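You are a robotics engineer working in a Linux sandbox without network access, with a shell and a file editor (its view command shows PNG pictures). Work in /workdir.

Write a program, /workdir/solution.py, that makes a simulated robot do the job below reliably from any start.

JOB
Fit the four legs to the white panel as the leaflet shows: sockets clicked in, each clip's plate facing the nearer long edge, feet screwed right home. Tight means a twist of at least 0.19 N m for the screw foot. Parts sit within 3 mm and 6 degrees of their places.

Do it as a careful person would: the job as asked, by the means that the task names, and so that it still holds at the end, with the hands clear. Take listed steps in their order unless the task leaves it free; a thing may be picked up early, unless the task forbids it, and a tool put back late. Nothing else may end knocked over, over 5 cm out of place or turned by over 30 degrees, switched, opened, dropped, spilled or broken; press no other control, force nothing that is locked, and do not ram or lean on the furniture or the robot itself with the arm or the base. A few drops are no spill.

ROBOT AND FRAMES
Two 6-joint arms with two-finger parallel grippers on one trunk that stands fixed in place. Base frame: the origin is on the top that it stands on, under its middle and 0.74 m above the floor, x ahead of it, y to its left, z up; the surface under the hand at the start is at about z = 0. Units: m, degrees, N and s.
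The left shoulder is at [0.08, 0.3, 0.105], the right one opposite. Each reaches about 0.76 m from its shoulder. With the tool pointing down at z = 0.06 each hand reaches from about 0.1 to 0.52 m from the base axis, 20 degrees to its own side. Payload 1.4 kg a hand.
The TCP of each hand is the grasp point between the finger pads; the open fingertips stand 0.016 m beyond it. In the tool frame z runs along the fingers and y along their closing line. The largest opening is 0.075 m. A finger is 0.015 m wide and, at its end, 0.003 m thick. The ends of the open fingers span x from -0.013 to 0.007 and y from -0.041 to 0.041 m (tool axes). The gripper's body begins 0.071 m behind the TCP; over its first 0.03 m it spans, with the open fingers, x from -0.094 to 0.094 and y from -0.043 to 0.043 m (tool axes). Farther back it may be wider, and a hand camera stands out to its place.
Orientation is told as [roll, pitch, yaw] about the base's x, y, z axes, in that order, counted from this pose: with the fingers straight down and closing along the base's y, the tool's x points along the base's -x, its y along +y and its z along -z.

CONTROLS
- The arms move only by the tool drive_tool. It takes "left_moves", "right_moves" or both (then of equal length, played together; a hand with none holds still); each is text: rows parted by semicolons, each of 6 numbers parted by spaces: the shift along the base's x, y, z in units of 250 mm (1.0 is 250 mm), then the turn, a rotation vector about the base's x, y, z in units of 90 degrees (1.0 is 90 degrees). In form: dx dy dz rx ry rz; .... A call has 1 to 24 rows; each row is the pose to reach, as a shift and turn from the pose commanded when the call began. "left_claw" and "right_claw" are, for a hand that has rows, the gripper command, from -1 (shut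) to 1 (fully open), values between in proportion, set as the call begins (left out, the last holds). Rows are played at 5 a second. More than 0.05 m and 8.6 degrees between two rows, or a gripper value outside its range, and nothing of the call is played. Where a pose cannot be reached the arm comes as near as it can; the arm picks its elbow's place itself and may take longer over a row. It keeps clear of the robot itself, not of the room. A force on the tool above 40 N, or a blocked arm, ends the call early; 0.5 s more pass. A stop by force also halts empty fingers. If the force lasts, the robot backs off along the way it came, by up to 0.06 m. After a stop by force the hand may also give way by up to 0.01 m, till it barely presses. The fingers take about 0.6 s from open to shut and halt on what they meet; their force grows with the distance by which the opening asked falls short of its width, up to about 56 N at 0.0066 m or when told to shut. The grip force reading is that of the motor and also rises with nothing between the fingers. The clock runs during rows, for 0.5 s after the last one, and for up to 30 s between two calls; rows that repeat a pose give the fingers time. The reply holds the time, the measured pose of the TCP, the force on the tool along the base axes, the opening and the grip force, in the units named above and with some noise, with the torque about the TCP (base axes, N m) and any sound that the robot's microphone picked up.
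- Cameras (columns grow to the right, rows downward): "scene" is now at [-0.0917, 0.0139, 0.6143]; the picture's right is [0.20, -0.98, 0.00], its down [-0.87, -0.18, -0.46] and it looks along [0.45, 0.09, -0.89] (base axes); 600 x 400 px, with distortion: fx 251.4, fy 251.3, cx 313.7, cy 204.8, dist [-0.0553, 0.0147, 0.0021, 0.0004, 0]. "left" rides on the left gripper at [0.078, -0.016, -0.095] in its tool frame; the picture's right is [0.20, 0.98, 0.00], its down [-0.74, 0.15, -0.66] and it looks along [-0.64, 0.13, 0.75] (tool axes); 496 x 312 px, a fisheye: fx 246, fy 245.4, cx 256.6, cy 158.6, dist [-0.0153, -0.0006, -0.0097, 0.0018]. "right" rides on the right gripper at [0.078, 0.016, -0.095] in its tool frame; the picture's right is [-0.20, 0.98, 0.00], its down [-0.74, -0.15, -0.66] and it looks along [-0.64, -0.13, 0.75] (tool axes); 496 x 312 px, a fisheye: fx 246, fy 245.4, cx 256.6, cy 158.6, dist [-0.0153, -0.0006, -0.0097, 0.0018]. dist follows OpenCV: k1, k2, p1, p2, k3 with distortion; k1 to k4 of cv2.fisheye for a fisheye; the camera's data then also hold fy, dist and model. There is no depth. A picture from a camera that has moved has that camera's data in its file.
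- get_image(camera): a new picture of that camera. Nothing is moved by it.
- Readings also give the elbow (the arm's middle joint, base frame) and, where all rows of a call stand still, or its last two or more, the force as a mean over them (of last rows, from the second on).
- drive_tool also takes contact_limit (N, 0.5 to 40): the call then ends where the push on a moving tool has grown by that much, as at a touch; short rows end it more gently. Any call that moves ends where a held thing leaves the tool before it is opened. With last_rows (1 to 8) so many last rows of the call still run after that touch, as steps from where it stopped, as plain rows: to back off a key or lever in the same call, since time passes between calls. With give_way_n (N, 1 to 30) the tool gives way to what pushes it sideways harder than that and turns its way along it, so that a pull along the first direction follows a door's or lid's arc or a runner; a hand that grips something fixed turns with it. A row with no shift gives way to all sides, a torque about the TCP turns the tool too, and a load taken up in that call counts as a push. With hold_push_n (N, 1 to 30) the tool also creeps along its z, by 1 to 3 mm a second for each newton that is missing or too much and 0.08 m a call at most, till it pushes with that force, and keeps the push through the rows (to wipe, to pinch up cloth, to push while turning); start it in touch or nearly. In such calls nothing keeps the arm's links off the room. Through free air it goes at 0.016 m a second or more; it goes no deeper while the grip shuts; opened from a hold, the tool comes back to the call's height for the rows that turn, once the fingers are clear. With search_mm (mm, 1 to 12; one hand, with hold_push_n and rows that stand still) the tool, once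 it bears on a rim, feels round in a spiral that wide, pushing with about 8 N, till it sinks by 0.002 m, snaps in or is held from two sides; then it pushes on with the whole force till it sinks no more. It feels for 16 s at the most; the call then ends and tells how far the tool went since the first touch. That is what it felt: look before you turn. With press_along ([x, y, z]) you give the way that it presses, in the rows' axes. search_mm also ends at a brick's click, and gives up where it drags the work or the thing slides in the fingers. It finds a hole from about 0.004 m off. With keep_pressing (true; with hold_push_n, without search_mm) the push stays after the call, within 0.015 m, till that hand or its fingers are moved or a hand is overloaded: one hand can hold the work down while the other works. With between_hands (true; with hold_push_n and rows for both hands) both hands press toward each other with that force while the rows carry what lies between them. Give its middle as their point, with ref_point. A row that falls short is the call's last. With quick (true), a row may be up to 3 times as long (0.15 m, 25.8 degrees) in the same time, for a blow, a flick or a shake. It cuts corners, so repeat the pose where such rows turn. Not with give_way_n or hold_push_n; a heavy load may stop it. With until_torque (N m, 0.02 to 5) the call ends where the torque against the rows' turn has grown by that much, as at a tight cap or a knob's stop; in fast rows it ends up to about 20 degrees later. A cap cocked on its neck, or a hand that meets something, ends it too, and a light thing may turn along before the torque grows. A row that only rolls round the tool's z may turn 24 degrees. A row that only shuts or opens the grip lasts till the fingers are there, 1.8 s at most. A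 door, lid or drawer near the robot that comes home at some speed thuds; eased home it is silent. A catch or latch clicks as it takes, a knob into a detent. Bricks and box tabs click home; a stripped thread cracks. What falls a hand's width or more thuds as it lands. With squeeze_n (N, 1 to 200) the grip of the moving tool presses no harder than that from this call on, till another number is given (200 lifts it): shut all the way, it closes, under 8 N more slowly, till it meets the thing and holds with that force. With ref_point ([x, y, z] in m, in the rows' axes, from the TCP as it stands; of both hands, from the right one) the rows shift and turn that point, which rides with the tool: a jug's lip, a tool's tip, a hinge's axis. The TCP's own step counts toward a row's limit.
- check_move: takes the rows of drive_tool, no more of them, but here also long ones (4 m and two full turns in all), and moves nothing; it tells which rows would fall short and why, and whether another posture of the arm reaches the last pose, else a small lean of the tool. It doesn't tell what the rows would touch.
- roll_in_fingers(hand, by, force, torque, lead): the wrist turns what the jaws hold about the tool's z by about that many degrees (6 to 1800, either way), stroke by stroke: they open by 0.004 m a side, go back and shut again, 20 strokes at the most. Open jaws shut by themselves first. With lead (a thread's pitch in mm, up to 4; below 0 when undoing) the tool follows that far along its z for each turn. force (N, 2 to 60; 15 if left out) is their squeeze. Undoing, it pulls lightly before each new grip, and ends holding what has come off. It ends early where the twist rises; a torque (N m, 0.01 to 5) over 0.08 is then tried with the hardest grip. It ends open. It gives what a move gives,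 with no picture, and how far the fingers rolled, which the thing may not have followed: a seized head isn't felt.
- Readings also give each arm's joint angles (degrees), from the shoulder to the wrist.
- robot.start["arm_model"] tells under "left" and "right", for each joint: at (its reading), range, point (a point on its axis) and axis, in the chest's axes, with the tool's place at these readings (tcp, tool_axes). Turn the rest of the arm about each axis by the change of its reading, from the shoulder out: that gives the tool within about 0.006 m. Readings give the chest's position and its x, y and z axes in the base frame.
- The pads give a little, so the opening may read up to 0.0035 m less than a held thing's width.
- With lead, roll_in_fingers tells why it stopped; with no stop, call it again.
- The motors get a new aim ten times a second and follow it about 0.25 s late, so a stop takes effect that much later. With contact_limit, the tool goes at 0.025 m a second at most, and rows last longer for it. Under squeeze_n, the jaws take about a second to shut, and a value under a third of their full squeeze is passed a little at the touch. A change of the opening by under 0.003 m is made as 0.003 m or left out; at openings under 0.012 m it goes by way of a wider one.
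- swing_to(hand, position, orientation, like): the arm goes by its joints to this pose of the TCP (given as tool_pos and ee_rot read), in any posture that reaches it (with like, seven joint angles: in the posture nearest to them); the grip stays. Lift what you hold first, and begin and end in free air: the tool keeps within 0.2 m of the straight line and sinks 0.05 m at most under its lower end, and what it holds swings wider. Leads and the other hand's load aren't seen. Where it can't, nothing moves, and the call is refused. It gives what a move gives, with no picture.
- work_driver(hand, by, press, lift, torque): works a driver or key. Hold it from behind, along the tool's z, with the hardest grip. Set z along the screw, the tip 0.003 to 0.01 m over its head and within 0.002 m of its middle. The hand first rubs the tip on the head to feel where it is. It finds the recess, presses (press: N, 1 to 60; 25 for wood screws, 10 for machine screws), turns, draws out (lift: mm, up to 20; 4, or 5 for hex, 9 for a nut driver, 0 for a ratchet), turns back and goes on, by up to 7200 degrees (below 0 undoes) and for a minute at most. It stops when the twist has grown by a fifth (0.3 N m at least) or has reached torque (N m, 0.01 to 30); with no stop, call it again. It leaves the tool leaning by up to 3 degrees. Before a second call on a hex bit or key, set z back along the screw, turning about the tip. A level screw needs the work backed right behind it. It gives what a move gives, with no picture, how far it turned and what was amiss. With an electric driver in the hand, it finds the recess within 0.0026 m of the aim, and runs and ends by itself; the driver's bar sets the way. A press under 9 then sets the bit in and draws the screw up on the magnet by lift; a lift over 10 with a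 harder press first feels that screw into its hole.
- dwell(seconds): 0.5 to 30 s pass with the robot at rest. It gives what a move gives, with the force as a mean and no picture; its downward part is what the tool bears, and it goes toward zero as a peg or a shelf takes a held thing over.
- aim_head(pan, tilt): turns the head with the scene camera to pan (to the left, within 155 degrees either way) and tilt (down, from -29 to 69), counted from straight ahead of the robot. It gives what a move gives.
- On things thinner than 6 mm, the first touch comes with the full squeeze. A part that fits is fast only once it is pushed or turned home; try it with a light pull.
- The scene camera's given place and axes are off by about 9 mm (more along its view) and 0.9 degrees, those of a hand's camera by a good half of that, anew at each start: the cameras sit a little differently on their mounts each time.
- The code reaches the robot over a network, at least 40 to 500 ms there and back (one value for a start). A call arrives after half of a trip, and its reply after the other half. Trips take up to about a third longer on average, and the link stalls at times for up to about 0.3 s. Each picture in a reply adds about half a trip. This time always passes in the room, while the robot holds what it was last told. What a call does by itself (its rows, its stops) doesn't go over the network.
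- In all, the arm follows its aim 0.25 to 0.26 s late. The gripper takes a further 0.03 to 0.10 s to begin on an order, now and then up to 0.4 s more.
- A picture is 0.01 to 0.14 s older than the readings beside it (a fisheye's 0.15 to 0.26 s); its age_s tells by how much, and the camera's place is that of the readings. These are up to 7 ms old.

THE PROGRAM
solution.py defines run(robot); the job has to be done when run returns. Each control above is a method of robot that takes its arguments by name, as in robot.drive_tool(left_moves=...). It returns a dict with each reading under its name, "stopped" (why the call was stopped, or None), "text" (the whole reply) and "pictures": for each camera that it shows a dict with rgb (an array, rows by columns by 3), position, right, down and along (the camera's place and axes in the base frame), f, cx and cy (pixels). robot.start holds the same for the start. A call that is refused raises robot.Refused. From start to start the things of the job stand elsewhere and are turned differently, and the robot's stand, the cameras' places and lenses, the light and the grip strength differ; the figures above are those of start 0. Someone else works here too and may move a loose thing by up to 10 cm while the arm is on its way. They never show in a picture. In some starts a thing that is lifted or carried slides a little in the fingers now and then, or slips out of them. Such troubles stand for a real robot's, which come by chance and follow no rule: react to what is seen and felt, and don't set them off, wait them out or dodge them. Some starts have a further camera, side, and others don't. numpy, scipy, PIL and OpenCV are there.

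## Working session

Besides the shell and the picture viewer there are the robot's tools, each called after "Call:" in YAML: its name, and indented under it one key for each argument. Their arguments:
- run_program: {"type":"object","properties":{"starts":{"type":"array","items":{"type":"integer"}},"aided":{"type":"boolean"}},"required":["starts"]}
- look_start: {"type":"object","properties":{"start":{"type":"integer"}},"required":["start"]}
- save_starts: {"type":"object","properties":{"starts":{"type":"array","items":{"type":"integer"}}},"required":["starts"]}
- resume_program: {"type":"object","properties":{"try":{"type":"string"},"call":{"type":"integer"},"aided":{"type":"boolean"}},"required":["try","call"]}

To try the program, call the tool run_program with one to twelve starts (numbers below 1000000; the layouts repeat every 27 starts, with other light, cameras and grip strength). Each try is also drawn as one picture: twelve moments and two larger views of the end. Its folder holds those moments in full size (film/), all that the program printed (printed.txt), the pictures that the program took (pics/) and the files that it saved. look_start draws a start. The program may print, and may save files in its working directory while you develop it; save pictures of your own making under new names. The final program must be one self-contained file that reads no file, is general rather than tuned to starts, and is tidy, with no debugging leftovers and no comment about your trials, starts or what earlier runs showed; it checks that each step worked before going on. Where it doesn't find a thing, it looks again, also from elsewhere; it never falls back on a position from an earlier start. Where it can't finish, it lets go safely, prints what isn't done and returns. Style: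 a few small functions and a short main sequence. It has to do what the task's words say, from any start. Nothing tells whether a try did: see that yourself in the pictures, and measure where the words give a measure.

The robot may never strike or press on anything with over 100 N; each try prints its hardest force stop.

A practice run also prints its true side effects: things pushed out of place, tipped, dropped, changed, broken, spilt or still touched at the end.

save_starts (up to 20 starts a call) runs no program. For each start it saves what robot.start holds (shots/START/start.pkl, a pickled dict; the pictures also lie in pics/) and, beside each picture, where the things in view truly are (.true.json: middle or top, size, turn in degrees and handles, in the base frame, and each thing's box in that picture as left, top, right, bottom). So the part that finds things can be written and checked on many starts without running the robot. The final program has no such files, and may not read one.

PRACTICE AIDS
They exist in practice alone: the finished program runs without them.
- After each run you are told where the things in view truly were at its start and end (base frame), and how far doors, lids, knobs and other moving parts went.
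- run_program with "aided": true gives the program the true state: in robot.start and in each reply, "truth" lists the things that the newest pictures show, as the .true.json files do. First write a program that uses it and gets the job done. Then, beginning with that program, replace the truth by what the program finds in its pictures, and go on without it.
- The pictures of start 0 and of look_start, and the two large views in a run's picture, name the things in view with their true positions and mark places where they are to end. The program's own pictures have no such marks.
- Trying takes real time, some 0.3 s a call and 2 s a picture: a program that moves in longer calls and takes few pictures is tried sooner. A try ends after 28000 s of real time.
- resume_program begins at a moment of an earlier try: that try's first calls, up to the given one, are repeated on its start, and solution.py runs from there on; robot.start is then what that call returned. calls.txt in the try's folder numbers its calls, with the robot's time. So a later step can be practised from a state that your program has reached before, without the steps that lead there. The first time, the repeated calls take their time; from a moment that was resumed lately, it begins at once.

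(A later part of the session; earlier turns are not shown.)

```bash
cd /workdir; cat src/a_geom.py src/b_view.py src/c_arm.py
```

```text
"""Fits four legs (socket, tube, plinth clip and screw foot) to the white panel."""
import copy

import cv2
import numpy as np
from scipy import ndimage
from scipy.spatial.transform import Rotation


class Failed(Exception):
    """A step that could not be done."""


# ---------------------------------------------------------------- poses (4 x 4, metres and degrees)

def shift(x=0., y=0., z=0.):
    """The pose that shifts; arrays give a stack of poses."""
    pose = np.tile(np.eye(4), np.broadcast(x, y, z).shape + (1, 1))
    pose[..., 0, 3], pose[..., 1, 3], pose[..., 2, 3] = x, y, z
    return pose


def turn(x=0., y=0., z=0.):
    """The pose that turns by a rotation vector; arrays give a stack of poses."""
    vector = np.stack(np.broadcast_arrays(x, y, z), -1)
    pose = np.tile(np.eye(4), vector.shape[:-1] + (1, 1))
    matrices = Rotation.from_rotvec(vector.reshape(-1, 3), degrees=True).as_matrix()
    pose[..., :3, :3] = matrices.reshape(vector.shape[:-1] + (3, 3))
    return pose


def place(pose):
    return pose[..., :3, 3]


def apply(pose, points):
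    return np.asarray(points) @ pose[..., :3, :3].swapaxes(-1, -2) + pose[..., None, :3, 3]


def turn_between(a, b):
    """The rotation vector, in the base's axes, that leads from pose a to pose b."""
    return Rotation.from_matrix(b[..., :3, :3] @ a[..., :3, :3].swapaxes(-1, -2)).as_rotvec(degrees=True)


def yaw_of(pose):
    return np.degrees(np.arctan2(pose[..., 1, 0], pose[..., 0, 0]))


def norm(vectors):
    return np.linalg.norm(vectors, axis=-1)


def circle(radius, z=0., count=24, start=0, end=360):
    angles = np.radians(np.linspace(start, end, count, endpoint=False))
    return np.stack(np.broadcast_arrays(radius * np.cos(angles), radius * np.sin(angles), z), -1)


def lattice(*axes):
    return np.stack(np.meshgrid(*axes, indexing='ij'), -1).reshape(-1, len(axes))


def solve(residuals, x, rounds=4):
    """Gauss-Newton that discounts outliers. Unknowns and residuals are in units of their expected size."""
    for _ in range(rounds):
        r = residuals(x)
        slopes = np.array([(residuals(x + step) - r) / 1e-3 for step in 1e-3 * np.eye(len(x))])
        weighted = slopes / (1 + (r / 2) ** 2)
        x = x - np.linalg.solve(weighted @ slopes.T + np.eye(len(x)), weighted @ r + x)
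    return x


inv = np.linalg.inv

# ---------------------------------------------------------------- the arms' geometry

FINGERS_DOWN = turn(y=180)
SHOULDERS = {'left': np.array([0.06, 0.3, 0.105]), 'right': np.array([0.06, -0.3, 0.105])}
JOINT_RANGE = np.array([[-146, -88, 2, -88, -88, -118], [146, 118, 175, 88, 88, 118]])
LINKS = [shift(x=0.02), shift(z=0.264), shift(-0.06, 0, 0.245), shift(z=0.074), shift(), shift(0.044, 0, 0.1663)]


def link_poses(side, joints):
    """The poses at the ends of the six links; the last is the tool's."""
    pose, poses = shift(*SHOULDERS[side]), []
    for angle, axis, link in zip(np.moveaxis(joints, -1, 0), 'zyyyxz', LINKS):
        pose = pose @ turn(**{axis: angle}) @ link
        poses.append(pose)
    return poses


def tool_at(side, joints):
    return link_poses(side, joints)[-1]


def joints_for(side, tool):
    """The joint angles for a pose of the tool, or nan where the arm is too short."""
    x, y, z = np.moveaxis(place(tool @ inv(LINKS[-1])) - SHOULDERS[side], -1, 0)
    swing = np.degrees(np.arctan2(y, x))
    wrist = (turn(z=-swing) @ tool)[..., :3, :3]
    pitch = np.arctan2(wrist[..., 0, 2], wrist[..., 2, 2]) % (2 * np.pi)
    x, z = np.hypot(x, y) - 0.02 - 0.074 * np.sin(pitch), z - 0.074 * np.cos(pitch)
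    upper, lower = 0.264, np.hypot(0.06, 0.245)
    cosine = (x * x + z * z - upper ** 2 - lower ** 2) / (2 * upper * lower)
    bend = np.arccos(np.where(abs(cosine) <= 1, cosine, np.nan))
    shoulder = np.arctan2(x, z) - np.arctan2(lower * np.sin(bend), upper + lower * np.cos(bend))
    elbow = bend + np.arctan2(0.06, 0.245)
    return np.degrees(np.stack([np.radians(swing), shoulder, elbow, pitch - shoulder - elbow,
                                -np.arcsin(wrist[..., 1, 2].clip(-1, 1)),
                                np.arctan2(wrist[..., 1, 0], wrist[..., 1, 1])], -1))


def joint_room(joints):
    """Degrees left to the nearest end of a joint's range."""
    return np.nan_to_num(np.minimum(joints - JOINT_RANGE[0], JOINT_RANGE[1] - joints).min(-1), nan=-99)


# ---------------------------------------------------------------- pictures

RED, BLUE = 0, 2


def sample(image, pixels):
    return ndimage.map_coordinates(image, [pixels[..., 1], pixels[..., 0]], order=1, mode='nearest')


def given_pose(picture):
    pose = shift(*picture['position'])
    pose[:3, :3] = np.transpose([picture['right'], picture['down'], picture['along']])
    return pose


class View:
    """A picture with its lens, its pose and a map of the pixels that show the room."""

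    def __init__(self, picture, pose):
        self.lens, self.pose, self.over_wood = picture, pose, True
        self.rgb = cv2.GaussianBlur(picture['rgb'].astype(np.float32), (0, 0), 0.7)
        rows, columns = np.indices(self.rgb.shape[:2])
        self.free = np.zeros(rows.shape, np.uint8)
        self.free[3:-3, 3:-3] = 1
        if picture['model'] == 'fisheye':
            self.free[np.hypot(columns - picture['cx'], rows - picture['cy']) > 1.03 * picture['f']] = 0

    def project(self, points, pose=None):
        x, y, z = np.moveaxis(apply(inv(self.pose if pose is None else pose), points), -1, 0)
        k, radius = self.lens['dist'], np.hypot(x, y) + 1e-9
        if self.lens['model'] == 'fisheye':
            angle = np.minimum(np.arctan2(radius, z), 1.4)
            scale = angle * np.polyval([k[3], k[2], k[1], k[0], 1], angle ** 2) / radius
            x, y = x * scale, y * scale
        else:
            z = np.maximum(z, radius / 5)
            x, y, r2 = x / z, y / z, (radius / z) ** 2
            scale = np.polyval([k[4], k[1], k[0], 1], r2) + 2 * (k[2] * y + k[3] * x)
            x, y = x * scale + k[3] * r2, y * scale + k[2] * r2
        return np.stack([self.lens['cx'] + self.lens['f'] * x, self.lens['cy'] + self.lens['fy'] * y], -1)

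    def shows(self, pixels):
        return sample(self.free, pixels) > 0

    def hide(self, points, margin=3):
        """Rules out the pixels of a convex body."""
        hull = cv2.convexHull(np.int32(self.project(points).round()))
        cv2.fillConvexPoly(self.free, hull, 0)
        cv2.polylines(self.free, [hull], True, 0, 2 * margin)

    def rise(self, dark, light, channel):
        """The rise in brightness from some pixels to others, and their mean brightness."""
        if channel is None:
            (red, _), (blue, level) = self.rise(dark, light, RED), self.rise(dark, light, BLUE)
            return np.hypot(red, blue), level
        dark, light = sample(self.rgb[..., channel], dark), sample(self.rgb[..., channel], light)
        return light - dark, (light + dark) / 2

    def edges(self, points, outwards, along, reach, channel):
        """Seeks a rise in a channel (None: any change) across an outline: gives pixels, normals and rises."""
        pixels = self.project(points)
        tangents = self.project(points + 1e-4 * along) - pixels
        normals = tangents[:, ::-1] * [1, -1] / (norm(tangents)[:, None] + 1e-12)
        normals *= np.sign(((self.project(points + 1e-4 * outwards) - pixels) * normals).sum(1))[:, None]
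        steps = np.arange(-reach - 1, reach + 1.1, 0.5)
        across = pixels[:, None] + steps[:, None] * normals[:, None]
        rises = self.rise(across[:, :-2], across[:, 2:], channel)[0]
        best = rises[:, 1:-1].argmax(1) + 1
        before, peak, after = (rises[np.arange(len(best)), best + k] for k in (-1, 0, 1))
        offsets = steps[best + 1] + 0.25 * np.clip((before - after) / (before - 2 * peak + after - 1e-6), -2, 2)
        found = pixels + offsets[:, None] * normals
        sure = self.shows(pixels) & self.shows(found) & (peak >= np.maximum(before, after))
        return found, normals, peak * sure


# ---------------------------------------------------------------- the arms

OPEN = 0.075
FINGER = [(0.016, -0.001, 0.003), (0, -0.015, 0.005), (-0.02, -0.035, 0.011), (-0.04, -0.06, 0.018),
          (-0.055, -0.095, 0.026), (-0.085, -0.095, 0.028)]  # cross sections: z, back edge, thickness
STIFFNESS = np.array([80, 80, 80, 10, 10, 10])  # N m per radian
FRICTION = np.array([0.2, 0.35, 0.5, 0.3, 0.3, 0.3])  # how far each joint trails its aim
BACKLASH = np.array([0.14, 0.01, 0.01, 0.02, 0.05, 0.05])  # play that the readings do not show


def box(xs, ys, zs):
    return lattice(xs, ys, zs)


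def hand_blocks(width):
    """The fingers and their slide as convex blocks in the tool's frame."""
    blocks = [box([-0.095, 0.007], [-0.045, 0.045], [-0.085, -0.07])]
    for side in (-1, 1):
        cuts = [box([back, 0.007], side * (width / 2 + np.array([0, thick])), [z]) for z, back, thick in FINGER]
        blocks += [np.vstack(pair) for pair in zip(cuts, cuts[1:])]
    return blocks


def gravity_load(joints):
    """The torque that the arm's own weight puts on each joint."""
    shoulder, elbow, wrist = np.moveaxis(np.sin(np.radians(np.cumsum(joints[..., 1:4], -1) - [0, 14, 0])), -1, 0)
    loads = np.cumsum([1.6 * wrist, 5.1 * elbow, 8.4 * shoulder], 0)[::-1]
    return np.stack([0 * wrist, *loads, 0 * wrist, 0 * wrist], -1)


class Arm:
    """One arm. Its poses are true ones: the readings corrected by the calibration."""

    def __init__(self, robot, side):
        self.robot, self.side, self.sign = robot, side, np.sign(SHOULDERS[side][1])
        self.offsets, self.sag, self.play = np.zeros((3, 6))
        self.base = self.mount = np.eye(4)
        self.joints = self.aim = self.held = None
        self.clicks = 0
        self.read(robot.start, anew=True)

    def read(self, reply, anew=False):
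        """Takes in a reply; anew tells that the robot has changed the aim by itself."""
        reading = shift(*reply[self.side + '_tool_pos'])
        reading[:3, :3] = Rotation.from_euler('xyz', reply[self.side + '_ee_rot'], degrees=True).as_matrix()
        joints = joints_for(self.side, reading @ FINGERS_DOWN)
        if self.joints is not None:
            self.play = np.clip(self.play + joints - self.joints, -BACKLASH, BACKLASH)
        self.joints, self.reply = joints, reply
        self.aim = joints if anew or reply['stopped'] else self.aim
        self.width = reply[self.side + '_grip_width']
        self.force, self.torque = (np.array(reply[self.side + name]) for name in ('_wrist_force', '_torque'))
        heard = ' '.join(line for line in reply['text'].splitlines() if line.startswith('heard'))
        self.clicks += ('snap' in heard) - ('pop' in heard)
        return reply

    def links(self, joints):
        return [self.base @ link for link in link_poses(self.side, joints + self.offsets + self.sag * gravity_load(joints))]

    def true_tool(self, joints):
        return self.links(joints)[-1]

    @property
    def tool(self):
        return self.true_tool(self.joints - self.play)

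    def readings_for(self, tool):
        joints = joints_for(self.side, inv(self.base) @ tool) - self.offsets
        return joints - self.sag * gravity_load(joints - self.sag * gravity_load(joints))

    def drive(self, aims, width=None, **options):
        """One call through the given joint aims; tells whether it got to the end."""
        start, poses = tool_at(self.side, self.aim), tool_at(self.side, np.array(aims))
        rows = np.hstack([(place(poses) - place(start)) / 0.25, turn_between(start, poses) / 90])
        options[self.side + '_moves'] = '; '.join(' '.join('%.6f' % value for value in row) for row in rows)
        if width is not None:
            options[self.side + '_claw'] = float(np.clip(2 * width / OPEN - 1, -1, 1))
        self.aim = aims[-1]
        reply = self.read(self.robot.drive_tool(**options))
        if 'out of reach' in reply['text']:  # the robot's aim is then unknown, until a swing to where it stands
            self.read(self.robot.swing_to(hand=self.side, position=list(reply[self.side + '_tool_pos']),
                                          orientation=list(reply[self.side + '_ee_rot'])), anew=True)
            return False
        return not reply['stopped']

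    def follow(self, path, step=0.04):
        """Goes through a list of joint angles; tells whether it got to the end."""
        corners = np.vstack([self.aim, path])
        if joint_room(corners[1:]).min() < -0.5:
            raise Failed('a pose is out of the %s arm\'s reach' % self.side)
        fine = np.vstack([np.linspace(a, b, 40) for a, b in zip(corners, corners[1:])])
        poses = tool_at(self.side, fine)
        steps = np.maximum(norm(np.diff(place(poses), axis=0)) / step, norm(turn_between(poses[:-1], poses[1:])) / 7)
        way = np.r_[0, np.cumsum(steps)]
        marks = np.linspace(0, way[-1], int(way[-1]) + 2)[1:]
        aims = np.transpose([np.interp(marks, way, column) for column in fine.T])
        return all(self.drive(aims[first:first + 24]) for first in range(0, len(aims), 24))

    def step_to(self, tool):
        """A short move that allows for the joints' friction."""
        error = self.readings_for(tool) - (self.joints - self.play)
        way = np.sign(error) * (abs(error) > 0.06)
        return self.follow([self.aim + way * (abs(error) + np.maximum(0, 0.6 * FRICTION - way * (self.aim - self.joints)))])

    def slide_to(self, tool, step=0.012):
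        """Goes straight to a pose, step by step; tells whether nothing held it up."""
        start, way, turned = self.tool, place(tool) - place(self.tool), turn_between(self.tool, tool)
        for part in np.linspace(0, 1, 2 + int(max(norm(way) / step, norm(turned) / 4)))[1:]:
            pose = turn(*part * turned) @ start
            pose[:3, 3] = place(start) + part * way
            if not self.step_to(pose) or (place(pose) - place(self.tool)) @ way > (0.004 + step / 5) * norm(way):
                return False
        return True

    def settle(self, tool, within=0.0007, tries=6):
        for _ in range(tries):
            if norm(place(self.tool) - place(tool)) < within and norm(turn_between(self.tool, tool)) < 1:
                break
            self.step_to(tool)

    def lead(self, joints, point, force, moment=0):
        """How far the aims must lead the joints for a force at a point, and a moment."""
        links = self.links(joints)
        pivots = [SHOULDERS[self.side]] + [place(link) for link in links]
        return np.degrees(np.stack([(link[..., :3, axis] * (np.cross(point - pivot, force) + moment)).sum(-1)
                                    for link, pivot, axis in zip(links, pivots, (2, 1, 1, 1, 0, 2))], -1) / STIFFNESS)

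    def push(self, force):
        """Presses the held part down from where it stands."""
        return self.follow([self.joints + self.lead(self.joints, place(self.tool @ self.held.pose), [0, 0, -force])], 0.008)

    def grip(self, width, squeeze=200):
        self.drive([self.aim], width, squeeze_n=squeeze)

    def look(self):
        """A view from the hand's camera, with the fingers ruled out."""
        self.drive([self.aim])
        picture = self.robot.get_image(camera=self.side)['pictures'][self.side]
        view = View(picture, None)
        view.joints = self.joints - self.play
        view.on_tool = inv(tool_at(self.side, self.joints)) @ given_pose(picture)
        view.width = self.width
        return self.locate(view)

    def camera_pose(self, view):
        return self.true_tool(view.joints) @ view.on_tool @ self.mount

    def locate(self, view, margin=3):
        view.pose, view.tool = self.camera_pose(view), self.true_tool(view.joints)
        for block in hand_blocks(view.width):
            view.hide(apply(view.tool, block), margin)
        return view
```

```bash
cd /workdir; cat src/d_room.py src/g_grasp.py src/i_bench.py src/j_plan.py src/z_debug.py
```

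```text
# ---------------------------------------------------------------- keeping clear of things

def block(x, y, top, half_x=0., half_y=0., radius=0., yaw=0.):
    """An obstacle: an upright box with rounded corners that stands on the table."""
    return [x, y, top, half_x, half_y, radius, np.radians(yaw)]


def gaps(points, blocks):
    """The distance from each point to the nearest obstacle; below 0 inside."""
    x, y, z = np.moveaxis(np.asarray(points, np.float32), -1, 0)
    nearest = z
    for x0, y0, top, half_x, half_y, radius, yaw in np.array(blocks, np.float32):
        a = abs((x - x0) * np.cos(yaw) + (y - y0) * np.sin(yaw)) - half_x
        b = abs((y - y0) * np.cos(yaw) - (x - x0) * np.sin(yaw)) - half_y
        aside, above = np.sqrt(a.clip(0) ** 2 + b.clip(0) ** 2) - radius, z - top
        nearest = np.minimum(nearest, np.sqrt(aside.clip(0) ** 2 + above.clip(0) ** 2)
                             + np.maximum(aside, above).clip(None, 0))
    return nearest


def balls(start, end, radius, count):
    return np.c_[np.linspace(start, end, count), np.full(count, radius)]


def finger_balls(width):
    """The fingers as balls (x, y, z, radius) in the tool's frame."""
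    rows = []
    for side in (-1, 1):
        for z, back, thick in FINGER[:5]:
            y, count = side * (width + thick) / 2, 2 + int((0.007 - back) / 0.02)
            rows.append(balls([0.007 - thick / 2, y, z], [back + thick / 2, y, z], thick / 2, count))
    return np.vstack(rows)


def body_balls(side):
    """The rest of the hand, with its camera."""
    camera = [0.08, -0.016 * np.sign(SHOULDERS[side][1]), -0.1]
    return np.vstack([balls([x, -0.032, -0.084], [x, 0.032, -0.084], 0.014, 4) for x in (-0.005, -0.03, -0.058, -0.083)]
                     + [balls([-0.044, 0, -0.11], [-0.044, 0, -0.2], 0.036, 4),
                        balls([0.01, 0, -0.107], camera, 0.01, 4), balls(camera, camera, 0.022, 1)])


ARM_BALLS = {1: balls([0, 0, -0.1], [0, 0, 0], 0.05, 2), 2: balls([0, 0, -0.2], [0, 0, 0], 0.04, 5),
             3: balls([0, 0, 0], [-0.06, 0, 0], 0.038, 3)}  # by link
STANDS = [block(0, 0, 0.7, radius=0.045)] + [block(x, y, top, *size) for x, y, _ in SHOULDERS.values()
                                             for top, size in ((0.14, (0.015, 0.01, 0.035)), (0.02, (0.036, 0.1)))]
RACKS = block(0.3, 0.1, 0.027, 1, 1)  # they look like the table, so they are taken to be everywhere


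def ball_gaps(poses, shape, blocks):
    return (gaps(apply(poses, shape[:, :3]), blocks) - shape[:, 3]).min(-1)


def self_gap(arm, joints, width):
    """How far the hand stays from where the robot would stop it, to keep it off its own body."""
    links, (x, y, _) = link_poses(arm.side, joints), SHOULDERS[arm.side]
    finger = np.array([[0, 0.002, 0.004, 0.061], [-0.009, 0.006, -0.058, 0.077], [-0.074, 0.006, -0.063, 0.078]])
    finger[:, 1] += width / 2
    hand = np.vstack([finger, finger * [1, -1, 1, 1], [0.087, -0.018 * arm.sign, -0.112, 0.069],
                      [-0.045, 0, -0.188, 0.089], [-0.031, 0, -0.067, 0.103]])
    points = apply(links[-1], hand[:, :3])
    upper_arm = np.moveaxis(apply(links[1], [[0, 0, -0.264], [-0.036, 0, 0]])[..., None, :], -3, 0)
    stand, pole = np.array([[[x, y - 0.072, 0.035], [x, y + 0.072, 0.035]], [[0.02, 0, 0], [-0.17, 0, 0.5]]])
    nearest = np.inf
    for (start, end), slack in (upper_arm, 0), (stand, 0.006), (pole, 0):
        part = (((points - start) * (end - start)).sum(-1) / norm(end - start) ** 2).clip(0, 1)
        nearest = np.minimum(nearest, norm(points - start - part[..., None] * (end - start)) + slack)
    return (nearest - hand[:, 3]).min(-1)


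def clearance(arm, joints, blocks, width=OPEN, load=None):
    """How far the arm, and the balls of its load, stay from the obstacles."""
    links = arm.links(joints)
    fingers = np.vstack([finger_balls(width)] + ([] if load is None else [load]))
    return np.min([self_gap(arm, joints, width), ball_gaps(links[-1], fingers, blocks + STANDS),
                   ball_gaps(links[-1], body_balls(arm.side), blocks + STANDS + [RACKS])]
                  + [ball_gaps(links[k], link, blocks + STANDS[:1]) for k, link in ARM_BALLS.items()], 0)


def plan_way(arm, goal, blocks, load=None):
    """Joint angles that lead to the goal through free air, by up to three random points between."""
    start, random = arm.joints, np.random.default_rng(0)
    parts = np.linspace(0, 1, 17)[:, None]
    ends = clearance(arm, np.array([start, goal]), blocks, arm.width, load)
    for vias, count in (0, 1), (1, 150), (2, 300), (2, 600), (3, 600):
        between = np.linspace(start, goal, vias + 2)[1:-1] if vias != 2 else np.array([start, goal])
        lifts = random.normal([0, -8, 15, -25, 0, 0], [10, 12, 15, 15, 12, 12], (count, vias, 6))
        between = np.clip(between + lifts * random.uniform(0.3, 1.5, (count, vias, 1)), *(JOINT_RANGE + [[4], [-4]]))
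        ways = np.concatenate([np.tile(start, (count, 1, 1)), between, np.tile(goal, (count, 1, 1))], 1)
        ways = ways[np.argsort((abs(np.diff(ways, axis=1)) @ [2, 2, 2, 1, 1, 0.5]).sum(1))]
        for group in np.array_split(ways, count // 25 + 1):
            steps = (group[:, :-1, None] * (1 - parts) + group[:, 1:, None] * parts).reshape(len(group), -1, 6)
            tips = place(tool_at(arm.side, steps))
            wanted = np.min([np.full(tips.shape[:2], 0.025), ends[0] - 0.002 + 0.2 * norm(tips - tips[:, :1]),
                             ends[1] - 0.002 + 0.2 * norm(tips - tips[:, -1:])], 0)
            free = (clearance(arm, steps, blocks, arm.width, load) >= wanted).all(1)
            if free.any():
                return group[free.argmax(), 1:]
    raise Failed('no free way for the %s arm' % arm.side)


# ---------------------------------------------------------------- choosing a grasp

GRIP_WIDTH = {'socket': 0.039, 'tube': 0.032, 'clip': 0.041, 'foot': 0.051}
TIP_HEIGHT = {'socket': 0.023, 'tube': 0.075, 'clip': 0.006, 'foot': 0.028}  # of the fingertips on the part
LEANS = np.arange(-45, 66, 5)
SPINS = np.arange(0, 360, 10)
LIFT = 0.045
BACK = 0.05


class Part:
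    def __init__(self, kind, pose):
        self.kind, self.pose = kind, pose

    @property
    def middle(self):
        return place(self.pose @ shift(z=HEIGHT[self.kind] / 2))

    def blocks(self):
        if self.kind == 'clip':
            x, y, top = place(self.pose @ shift(0.028, 0, 0.018))
            return [block(x, y, top, 0.002, 0.022, yaw=yaw_of(self.pose)),
                    block(*place(self.pose @ shift(z=0.018)), radius=0.021)]
        lean = np.hypot(*self.pose[:2, 2])
        return [block(*place(self.pose @ shift(z=z)) + [0, 0, lean * radius], radius=radius)
                for piece in PROFILES[self.kind] for radius, z in piece[1:2]]

    def balls(self):
        ends = apply(self.pose, [[0, 0, min(0.016, HEIGHT[self.kind] / 2)], [0, 0, HEIGHT[self.kind] - 0.012]])
        return balls(*ends, {'clip': 0.034, 'tube': 0.018}.get(self.kind, 0.028), 5)

    def hide_in(self, view, lowest=0):
        for piece in PROFILES.get(self.kind, [[(0.036, 0), (0.036, 0.018)]]):
            view.hide(apply(self.pose, np.vstack([circle(radius, max(z, lowest)) for radius, z in piece])))


def grasps(kind):
    """Poses of the tool in a part's frame, by lean and by spin about its axis."""
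    leans, spins = LEANS[:, None], SPINS[None]
    deeper = np.where(kind == 'tube', 0.01, 0.) + 0 * leans
    on_axis = shift(-0.002 + 0.004 * (leans < 0), 0, deeper - 0.015)
    return turn(z=spins) @ shift(z=TIP_HEIGHT[kind] + deeper) @ turn(y=-leans) @ FINGERS_DOWN @ on_axis


def opening(kind):
    return min(GRIP_WIDTH[kind] + 0.018, OPEN)


def backed(tool, by):
    return tool @ shift(z=-by)


def risks(arm, tools, blocks, width, push=0):
    """How awkward it is to pass through each list of tool poses, and push at the first; inf where it cannot be done."""
    joints = arm.readings_for(np.stack(tools))
    able = joint_room(joints).min(0) > 3
    risk = np.full(able.shape, np.inf)
    if able.any():
        joints = joints[:, able]
        pressing = joints[0] + arm.lead(joints[0], place(tools[0][able]), [0, 0, -push])
        room = np.minimum(joint_room(joints).min(0), joint_room(pressing) + 2)
        free = np.minimum(clearance(arm, joints, blocks, width).min(0), self_gap(arm, pressing, width - 0.018))
        awkward = (joints[0, :, 4] / 50) ** 2 + (joints[0, :, 5] / 100) ** 2 + (np.ptp(joints, axis=0).max(1) / 40) ** 4
        awkward += 2 * (gravity_load(joints[0])[:, 1] < 0.5) + (norm(pressing - joints[0]) / 20) ** 2
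        risk[able] = np.where((free > -0.001) & (room > 3), 8 * np.exp(-free / 0.004) + 4 * np.exp(-room / 5) + awkward, np.inf)
    return risk


def grasp_risks(arm, kind, pose, blocks, lift=LIFT, back=BACK, push=0):
    """The risk of each grasp of a part at a pose, with the ways straight up and straight back from there."""
    tools = pose @ grasps(kind)
    aside = abs((SPINS + 90) % 180 - 90) * (kind == 'clip')  # the fingers must miss both a clip's plate and its gap
    risk = np.full(tools.shape[:2], np.inf)
    tools = tools[:, aside <= 20]
    way = [tools, shift(z=lift / 2) @ tools, shift(z=lift) @ tools] + [backed(tools, back / k) for k in (1, 2) if back]
    risk[:, aside <= 20] = risks(arm, way, blocks, opening(kind), push)
    return risk + (aside / 25) ** 2 + ((LEANS[:, None] - 15) / 35) ** 2


def paired(kind, pick, put):
    """The risks of picking a part up and putting it down; a round part may be put down at any spin."""
    return pick + (put if kind == 'clip' else put.min(1, keepdims=True))


# ---------------------------------------------------------------- what is known of the table

UNSEEN = [block(0.3, 0.1, 0.1, 1, 1), block(0.8, 0.1, 0.28, 0.33, 0.45)]  # room for things not yet looked at
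NEAR_LOOK, FAR_LOOK, PARKED = np.array([[0, -20, 100, 84, 0, 90], [0, 0, 85, 70, 0, -90], [50, -20, 100, 80, 0, 0]])
SWEEPS = {'left': (range(-85, 141, 25), range(100, -51, -25)), 'right': (range(-70, 81, 25), range(50, -51, -25))}


def mirrored(arm, joints):
    """A posture of the left arm, for either arm."""
    return joints * [arm.sign, 1, 1, 1, arm.sign, arm.sign]


class Bench:
    """The arms and the things around them. While one arm works, the other is parked."""

    def __init__(self, robot):
        self.robot = robot
        self.arms = [Arm(robot, side) for side in SHOULDERS]
        self.panel, self.fixed, self.loose, self.legs = None, UNSEEN, [], [{} for _ in HOLES]

    def hole(self, leg):
        """The pose of a leg's hole, with x toward the nearer long edge."""
        return self.panel @ shift(*HOLES[leg]) @ turn(z=180 * (HOLES[leg, 0] < 0))

    def blocks(self, arm, but=None):
        parts = self.loose + [part for leg in self.legs for part in leg.values()]
        other_arm = block(0.1, -0.38 * arm.sign, 0.6, 0.05, 0.1, 0.08)
        return self.fixed + [other_arm] + [each for part in parts if part is not but for each in part.blocks()]

    def travel(self, arm, goal):
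        load = None if arm.held is None else arm.held.balls()
        if not arm.follow(plan_way(arm, goal, self.blocks(arm) + [RACKS], load)):
            raise Failed('the %s arm was stopped on its way' % arm.side)

    def park(self, but=None):
        for arm in self.arms:
            if arm is not but and abs(arm.aim - mirrored(arm, PARKED)).max() > 1:
                self.travel(arm, mirrored(arm, PARKED))

    def views_from(self, arm, postures):
        self.park(but=arm)
        arm.grip(OPEN)
        views = []
        for joints in postures:
            self.travel(arm, joints)
            views.append(arm.look())
        return views

    def calibrate(self):
        """Finds the panel and calibrates both arms on it."""
        for arm in self.arms:
            arm.follow([arm.joints + [0, -15, 15, -10, 0, 0]])
        self.park()
        looks = (find_panel(head_view(self.robot, *aim)) for aim in ((15, 58), (0, 50), (35, 62)))
        rough = next((pose for pose in looks if pose is not None), None)
        if rough is None:
            raise Failed('the panel is not to be seen')
        self.panel = calibrate({arm: self.views_from(arm, calibration_postures(arm, rough, self.blocks(arm), arm.look()))
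                                for arm in self.arms}, rough)

    def survey(self):
        """Looks over the whole table for the loose parts."""
        views = []
        for arm in self.arms:
            postures = np.array([mirrored(arm, look + [swing, 0, 0, 0, 0, 0])
                                 for look, swings in zip((NEAR_LOOK, FAR_LOOK), SWEEPS[arm.side]) for swing in swings])
            views += self.views_from(arm, postures[clearance(arm, postures, self.blocks(arm)) > 0.02])
        SURVEYED(self, views)
        if self.fixed is UNSEEN:
            self.fixed = panel_blocks(self.panel) + find_leaflet(views, self.panel)
        self.loose = loose_parts(views, self.fixed)
        DEBUG('survey', *['%s %s' % (part.kind, TRUE(part)) for part in self.loose], sep='\n   ')


# ---------------------------------------------------------------- choosing what to move

KINDS = ('socket', 'tube', 'clip', 'foot')
SEAT = {'socket': -0.0125, 'tube': 0.005, 'clip': 0.0275, 'foot': 0.0865}  # a part's lower end over the panel
ENTRY = {'socket': 0.0125, 'tube': 0.0225, 'clip': 0.0725, 'foot': 0.0135}  # how far it slides to get there
OVER = 0.035
PUSH = 35
BETWEEN_ARMS = lattice([0.11, 0.13], np.arange(-0.14, 0.15, 0.02), [0])


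def seat_risks(bench, arm, kind, leg):
    seat = bench.hole(leg) @ shift(z=SEAT[kind])
    return grasp_risks(arm, kind, seat, bench.blocks(arm), ENTRY[kind] + OVER, 0, PUSH * (kind == 'socket'))


def free_spots(bench, kind):
    """Poses on the table where a part can be set down to be grasped anew."""
    room = gaps(BETWEEN_ARMS + [0, 0, 0.2], [[x, y, 1, *rest] for x, y, _, *rest in bench.blocks(bench.arms[0])])
    spots = []
    for spot in BETWEEN_ARMS[np.argsort(abs(BETWEEN_ARMS[:, 1]) / 10 - room.clip(None, 0.07))][:(room > 0.04).sum()]:
        if all(norm(spot - other) > 0.05 for other in spots):
            spots.append(spot)
    return [shift(*spot) @ turn(z=yaw) for spot in spots[:3] for yaw in (range(0, 360, 30) if kind == 'clip' else [0])]


def next_move(bench, kind, leg):
    """The safest way to get a part to a leg: the arm, the part, the risks of putting it down, and a spot if it
    has to be set down on the way."""
    parts = [part for part in bench.loose if part.kind == kind]
    picks = {(arm, part): grasp_risks(arm, kind, part.pose, bench.blocks(arm, part)) for arm in bench.arms for part in parts}
    seats = {arm: seat_risks(bench, arm, kind, leg) for arm in bench.arms}
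    moves = [(paired(kind, pick, seats[arm]).min(), arm, part, seats[arm], None) for (arm, part), pick in picks.items()]
    if all(move[0] > 5 for move in moves):
        for spot in free_spots(bench, kind):
            there = {arm: grasp_risks(arm, kind, spot, bench.blocks(arm)) for arm in bench.arms}
            onward = 3 + min(paired(kind, there[arm], seats[arm]).min() for arm in bench.arms)
            moves += [(paired(kind, pick, there[arm]).min() + onward, arm, part, there[arm], spot)
                      for (arm, part), pick in picks.items()]
    risk, *move = min(moves, key=lambda move: move[0], default=[np.inf])
    if risk == np.inf:
        raise Failed('no %s can be got to its place' % kind)
    DEBUG('move', kind, 'leg', leg, 'risk', risk, move[0].side, move[1].middle, 'direct' if move[3] is None else place(move[3]))
    return move


import pickle, time
np.set_printoptions(precision=4, suppress=True, linewidth=200)
_LOG = []; SPY = []
KIND = {'leg socket': 'socket', 'leg tube': 'tube', 'plinth clip': 'clip', 'screw foot': 'foot'}
def DEBUG(*a, sep=' '):
    if not _LOG: _LOG.append(open('log.txt', 'w'))
    _LOG[0].write(('%d ' % SPY[0].calls if SPY else '') + sep.join(('%.4g' % x if isinstance(x, (float, np.floating)) else str(x)) for x in a) + '\n'); _LOG[0].flush()
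def DUMP(name, thing):
    pickle.dump(thing, open(name + '.pkl', 'wb'))
def slim(v): return dict(v.__dict__, rgb=None, free=None)
class Spy:
    """counts calls and keeps the newest truth"""
    def __init__(s, robot): s.r = robot; s.start = robot.start; s.Refused = robot.Refused; s.truth = []; s.last = []; s.calls = 0; s.pics = 0; s.note(robot.start); SPY[:] = [s]
    def note(s, r):
        for t in r.get('truth') or []:
            s.truth = [u for u in s.truth if not (u['name'] == t['name'] and norm(np.subtract(u['centre'], t['centre'])) < 0.03)] + [t]
        s.last = r.get('truth') or s.last
    def __getattr__(s, k):
        def f(**a):
            if s.calls > 3600: raise RuntimeError('too many calls')
            s.calls += 1; r = getattr(s.r, k)(**a); s.note(r)
            heard = [l for l in r['text'].split('\n') if l.startswith('heard')]
            heard += [l[:150] for l in r['text'].split('\n') if 'out of reach' in l]
            if r['stopped'] or heard: DEBUG('!!', k, r['stopped'] or '', *heard)
            return r
        return f
def MM(x): return np.round(np.asarray(x) * 1000, 1)
def TRUE(part, newest=False):
    c = place(part.pose @ shift(0.0065 * (part.kind == 'clip'), 0, HEIGHT[part.kind] / 2)); tilt = np.degrees(np.arccos(min(1, part.pose[2, 2])))
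    out = '%s tilt %.0f' % (c.round(3), tilt) + (' yaw %.1f' % yaw_of(part.pose) if part.kind == 'clip' else '')
    ts = [t for t in (SPY[0].last if newest else SPY[0].truth) if t['name'] in KIND and (not newest or KIND[t['name']] == part.kind)] if SPY else []
    if not ts: return out
    t = min(ts, key=lambda t: norm(t['centre'] - c) + 0.03 * (KIND[t['name']] != part.kind))
    return out + ' | %s off %s tilt %d yaw %d' % (KIND[t['name']] if KIND[t['name']] != part.kind else 'ok', MM(c - t['centre']).round().astype(int), t['tilt'], (t['yaw'] + (90 if part.kind == 'clip' else 180)) % 360 - 180 + (0 if part.kind != 'clip' else 0) if part.kind != 'clip' else (t['yaw'] + 90) % 360 - 180)
def state_of(bench):
    return dict({k: v for k, v in bench.__dict__.items() if k not in ('robot', 'arms', 'loose', 'legs')}, loose=[(p.kind, p.pose) for p in bench.loose], legs=[{k: p.pose for k, p in leg.items()} for leg in bench.legs],
                arms=[{k: v for k, v in a.__dict__.items() if k not in ('robot', 'reply', 'held')} for a in bench.arms], calls=SPY[0].calls if SPY else 0)
def SURVEYED(bench, views): DUMP('survey_%d' % SPY[0].calls, dict(state_of(bench), views=[slim(v) for v in views], truth=SPY[0].truth))
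def CHECK(bench):
    bench.arms[0].drive([bench.arms[0].aim]); DEBUG('CHECKPOINT'); DUMP('state_%d' % SPY[0].calls, state_of(bench))
SHOTS = []
def KEEP(tag, views, part):
    SHOTS.append(dict(tag=tag, call=SPY[0].calls, views=[slim(v) for v in views], kind=part.kind, pose=part.pose, truth=SPY[0].last)); DUMP('shot_%d_%s' % (SPY[0].calls, tag), SHOTS.pop())
def restore(bench, st):
    bench.__dict__.update({k: v for k, v in st.items() if k not in ('arms', 'loose', 'legs', 'calls', 'views', 'truth')})
    bench.loose = [Part(*p) for p in st['loose']]; bench.legs = [{k: Part(k, p) for k, p in leg.items()} for leg in st['legs']]
    for a, d in zip(bench.arms, st['arms']): a.__dict__.update(d)
    if SPY: SPY[0].calls = st['calls']
    return bench
def LEG(hand, snap=False):
    if snap and SPY[0].last: SPY[0].get_image(camera=hand.arm.side)
    out = {}
    for t in SPY[0].last:
        if t['name'] in KIND and norm((t['centre'] - place(hand.hole))[:2]) < 0.03: out[KIND[t['name']]] = t
    s = ' '.join('%s %.0f/%d' % (k[0], (t['yaw'] + 270 * (k == 'clip') - yaw_of(hand.hole) * (k == 'clip') + 180) % 360 - 180, t['tilt']) for k, t in sorted(out.items()))
    if 'foot' in out and 'tube' in out: s += ' z %.3f rel %d' % (out['foot']['centre'][2], (out['foot']['yaw'] - out['tube']['yaw']) % 360)
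    return s
```

```bash
cd /workdir; cat src/f_parts.py src/h_survey.py
```

```text
# ---------------------------------------------------------------- the parts and their outlines

# A part's frame has its origin in the middle of its lower end and z along its axis; a clip's plate faces +x.
PROFILES = {'socket': [[(0.007, 0), (0.007, 0.012)], [(0.0268, 0.0125), (0.0268, 0.016)], [(0.0196, 0.016), (0.0196, 0.04)]],
            'tube': [[(0.0158, 0), (0.0158, 0.095)]],
            'foot': [[(0.0105, 0), (0.0105, 0.024)], [(0.0256, 0.024), (0.0256, 0.0355), (0.023, 0.038)]]}  # convex pieces: (radius, z)
HEIGHT = {'panel': 0, 'socket': 0.04, 'tube': 0.095, 'clip': 0.018, 'foot': 0.038}
RESTING = {'socket': 0.028, 'tube': 0.048, 'clip': 0.036, 'foot': 0.02}  # the height of a loose part's middle
CLIP = [0.0165, 0.0205, 0.006, 0.0263, 0.030, 0.0218]
RING = [0.0153]
MOUTH = {'socket': 0.017, 'tube': 0.0122}


def sides(corners, spacing=0.004):
    """Points along a line of corners, and its direction at each."""
    pairs = [(a + part * (b - a), (b - a) / norm(b - a)) for a, b in zip(corners, corners[1:])
             for count in [max(1, round(norm(b - a) / spacing))] for part in (np.arange(count) + 0.5) / count]
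    return np.array(pairs).swapaxes(0, 1)


def silhouette(kind, eye):
    """The outline of a round part as seen from a point in its frame."""
    sight = ([0, 0, HEIGHT[kind] / 2] - eye) / norm([0, 0, HEIGHT[kind] / 2] - eye)
    across = np.linalg.svd([sight])[2][1:].T

    def flat(points):
        return np.float32((points - eye) @ across / ((points - eye) @ sight)[:, None])

    pieces = [np.vstack([circle(radius, z, 40) for radius, z in piece]) for piece in PROFILES[kind]]
    hulls = [piece[cv2.convexHull(flat(piece), returnPoints=False).ravel()] for piece in pieces]
    outline = []
    for hull in hulls:
        points, along = sides(np.vstack([hull, hull[:1]]))
        outwards = np.cross(along, points - eye)
        outwards *= np.sign(((points - hull.mean(0)) * outwards).sum(1))[:, None] / norm(outwards)[:, None]
        others = [flat(other) for other in hulls if other is not hull]
        bare = [all(cv2.pointPolygonTest(other, spot, False) < 0 for other in others) for spot in flat(points).tolist()]
        outline.append(np.array([points, outwards, along])[:, bare])
    return np.concatenate(outline, 1)


def outline(kind, eye):
    """Points where a part shows an edge, the ways to its brighter side, and the ways along it."""
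    top = HEIGHT[kind]
    if kind == 'panel':
        return panel_outline(np.eye(4), shift(*eye))
    if kind == 'clip':
        inner, outer, neck, back, front, half = CLIP
        corners = np.vstack([circle(inner, top, 14, 0, 158), circle(outer, top, 14, 147, 12),
                             [[x, y, top] for x, y in [(outer, neck), (back, neck), (back, half), (front, half), (front, 0)]]])
        points, along = sides(corners)
        half = np.array([points, np.cross(along, [0, 0, 1]), along])
        return np.concatenate([half, half * [1, -1, 1]], 1)
    edges = silhouette(kind, eye)
    if kind == 'foot':
        return edges
    rim = circle(1, 0, 24)
    mouth = np.array([MOUTH[kind] * rim + [0, 0, top], rim, np.cross(rim, [0, 0, 1])])
    if kind == 'tube':  # its top is a bright ring
        ring = np.array([RING[0] * rim + [0, 0, top], -rim, np.cross(rim, [0, 0, 1])])
        edges = np.concatenate([edges[:, edges[0, :, 2] < top - 0.002], ring[:, rim @ eye > 0.03]], 1)
    return np.concatenate([edges, mouth], 1)


def outline_in(view, kind, pose):
    points, outwards, along = outline(kind, place(inv(pose) @ view.pose))
    return points, outwards @ pose[:3, :3].T, along @ pose[:3, :3].T


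def channel_of(view, kind):
    """A clip is bluer than wood; against other things any change of colour has to do."""
    return {'panel': BLUE, 'clip': BLUE if view.over_wood else None}.get(kind, RED)


def contrast(views, kind, pose, slides, blur=2.5):
    """How well the views show the part's outline at the pose, for each of some slides of it."""
    total, count = 0, 0
    for view in views:
        points, outwards, _ = outline_in(view, kind, pose)
        points = apply(pose, points)
        pixels = view.project(points)
        normals = view.project(points + 1e-4 * outwards) - pixels
        normals *= blur / (norm(normals)[:, None] + 1e-12)
        pixels = view.project(points + slides[:, None])
        rise, level = view.rise(pixels - normals, pixels + normals, channel_of(view, kind))
        seen = view.shows(pixels + normals) & view.shows(pixels - normals)
        total = total + (np.clip(rise / (level + 10) / (0.35 if kind == 'clip' else 0.6), -1, 1) * seen).sum(1)
        count = count + 0.7 * seen.sum(1) + 0.3 * len(points)
    return total / count


def refine(views, kind, pose, freedom, reaches=(6, 3, 2)):
    """Fits the part's outline to the edges in the views; freedom holds the expected shifts and turns."""
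    middle = shift(z=HEIGHT[kind] / 2)
    free = np.nonzero(freedom)[0]

    def moved(x):
        change = np.zeros(6)
        change[free] = x[:len(free)] * np.array(freedom)[free]
        return shift(*change[:3]) @ pose @ middle @ turn(*change[3:]) @ inv(middle)

    def residuals(x):
        now, slips = moved(x), np.r_[x[len(free):], 0, 0].reshape(-1, 2) * 0.7
        return np.concatenate([((view.project(apply(now, points)) + slip - found) * normals).sum(1)
                               for slip, (view, points, found, normals) in zip(slips, marks)]) / (0.35 * reach)

    x = np.zeros(len(free) + 2 * len(views) - 2)  # all views but the last may be a little off
    for reach in reaches:
        marks, now, count = [], moved(x), 0
        for view in views:
            points, outwards, along = outline_in(view, kind, now)
            found, normals, rise = view.edges(apply(now, points), outwards, along, reach + (view is not views[-1]),
                                              channel_of(view, kind))
            marks.append((view, points[rise > 4], found[rise > 4], normals[rise > 4]))
            count += 0.7 * view.shows(found).sum() + 0.3 * len(points)
        x = solve(residuals, x, 3)
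    return moved(x), (1 / (1 + residuals(x) ** 2)).sum() / count


def find_part(views, kind, near, reach=0.02):
    """The pose of a part that lies near a point, and how much of its outline the views bear out."""
    steps = np.arange(-reach, reach + 1e-6, 0.0025 if kind == 'clip' else 0.004)
    slides = lattice(steps, steps, [0] if kind == 'clip' else [-0.008, 0, 0.008])
    turns = {'socket': [np.eye(4)] + [turn(*33 * way) for way in circle(1, count=8)],
             'clip': turn(z=np.arange(0, 360, 12))}.get(kind, [np.eye(4)])
    guesses = []
    for turned in turns:
        pose = shift(*near) @ turned @ shift(z=-HEIGHT[kind] / 2)
        scores = contrast(views, kind, pose, slides)
        guesses.append((scores.max(), shift(*slides[scores.argmax()]) @ pose))
    guesses.sort(key=lambda guess: -guess[0])
    freedom = [0.005] * 3 + {'socket': [8, 8, 0], 'tube': [1, 1, 0], 'clip': [3, 3, 8], 'foot': [3, 3, 0]}[kind]
    return max((refine(views, kind, pose, freedom, (5, 4, 3, 2)) for _, pose in guesses[:3]), key=lambda fit: fit[1])


# ---------------------------------------------------------------- surveying the table

TABLE = (MAP[..., 0] > -0.08) & (MAP[..., 0] < 0.56) & (MAP[..., 1] > -0.56) & (MAP[..., 1] < 0.86)


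def colours(view, z):
    """Maps of the cells at height z that the view shows as wood, as black, as grey and as white."""
    rgb, seen = from_above(view, z)
    blue, red = (rgb[..., BLUE] + 4) / (rgb[..., RED] + 4), rgb[..., RED]
    blue = blue / np.percentile(blue[seen & TABLE], 25)
    red = red / np.median(red[seen & TABLE & (blue < 1.15)])
    wood = blue < 1.25
    black = ~wood & (red < 0.5)
    grey = ~black & (blue > 1.55) & (red < 1.1)
    return np.float32([wood, black, grey, ~wood & ~black & ~grey]) * seen


def oblong(half, middle=(0, 0), yaw=0):
    """How far the cells of a filter lie outside an oblong."""
    cells = np.c_[lattice(*[np.arange(-65, 66) * CELL] * 2), np.zeros(131 ** 2)]
    return (abs(apply(turn(z=-yaw), cells)[:, :2] - middle) - half).max(1).reshape(131, 131)


def find_leaflet(views, panel):
    """The leaning leaflet as obstacles, found by its lower edge."""
    wood, *others = sum(colours(view, 0) for view in views)
    paper = (sum(others) - wood) / (sum(others) + wood + 1)
    paper[gaps(map_points(0.01), panel_blocks(panel)).reshape(paper.shape) < 0] = 0
    fits = []
    for yaw in range(-30, 31, 2):
        beyond = oblong((0.02, 0.21), (0.02, 0), yaw)
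        inside, around = beyond < 0, (beyond > 0) & (oblong((0.03, 0.25), (0, 0), yaw) < 0)
        score = cv2.filter2D(paper, -1, inside / inside.sum() - around / around.sum(), borderType=cv2.BORDER_CONSTANT)
        score[MAP[..., 0] < panel[0, 3] + PANEL_HALF[0]] = 0
        fits.append((score.max(), yaw, *MAP.reshape(-1, 2)[score.argmax()]))
    score, yaw, x, y = max(fits)
    DEBUG('leaflet', score, yaw, place(shift(x, y) @ turn(z=yaw) @ shift(0.0965)))
    if score < 0.5:
        raise Failed('the leaflet is not to be seen')
    return [block(*place(shift(x, y) @ turn(z=yaw) @ shift(0.15 + z / 2))[:2], z + 0.055, 0.155, 0.215, yaw=yaw)
            for z in np.arange(0, 0.25, 0.055)]


def panel_blocks(panel):
    yaw = yaw_of(panel)
    clamps = apply(panel, [[0, side * (PANEL_HALF[1] + 0.012), 0] for side in (-1, 1)])
    return [block(*place(panel), *PANEL_HALF, yaw=yaw)] + [block(x, y, 0.038, 0.017, 0.03, yaw=yaw) for x, y, _ in clamps]


def peaks(share, least, open_cells):
    """The places where a map has its highest values."""
    share = share * open_cells
    tops = (share == ndimage.maximum_filter(share, 13)) & (share > least)
    return MAP[tops][np.argsort(-share[tops])]


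def best_views(views, point):
    """The three views that show most of a point's surroundings from nearest."""
    def worth(view):
        return view.shows(view.project(circle(0.025) + point)).mean() ** 2 / norm(place(view.pose) - point)

    return sorted(views, key=worth)[-3:]


def loose_parts(views, fixed):
    """The parts that the views show clear of the fixed things."""
    open_cells = TABLE & (gaps(map_points(0.01), fixed + STANDS).reshape(TABLE.shape) > 0.008)
    wood, black, grey, white = sum(colours(view, 0.035) for view in views)
    sites = [(spot, ['tube', 'socket', 'foot']) for spot in
             peaks(cv2.GaussianBlur(black / (black + 2 * wood + white + 0.5), (0, 0), 2), 0.3, open_cells)]
    sites += [(spot, ['clip']) for spot in
              peaks(cv2.GaussianBlur(grey / (grey + black + wood + white + 0.5), (0, 0), 4), 0.1, open_cells)]
    fits, found = [], []
    for spot, kinds in sites:
        near = best_views(views, [*spot, 0.03])
        fits += [(*find_part(near, kind, [*spot, RESTING[kind]], 0.02 if kind == 'clip' else 0.012), kind) for kind in kinds]
    for pose, score, kind in sorted(fits, key=lambda fit: -fit[1]):
        part = Part(kind, pose)
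        if score > 0.4 and all(norm((part.middle - other.middle)[:2]) > 0.035 for other in found):
            DEBUG('site', kind, score, TRUE(part))
            found.append(part)
    return found
```

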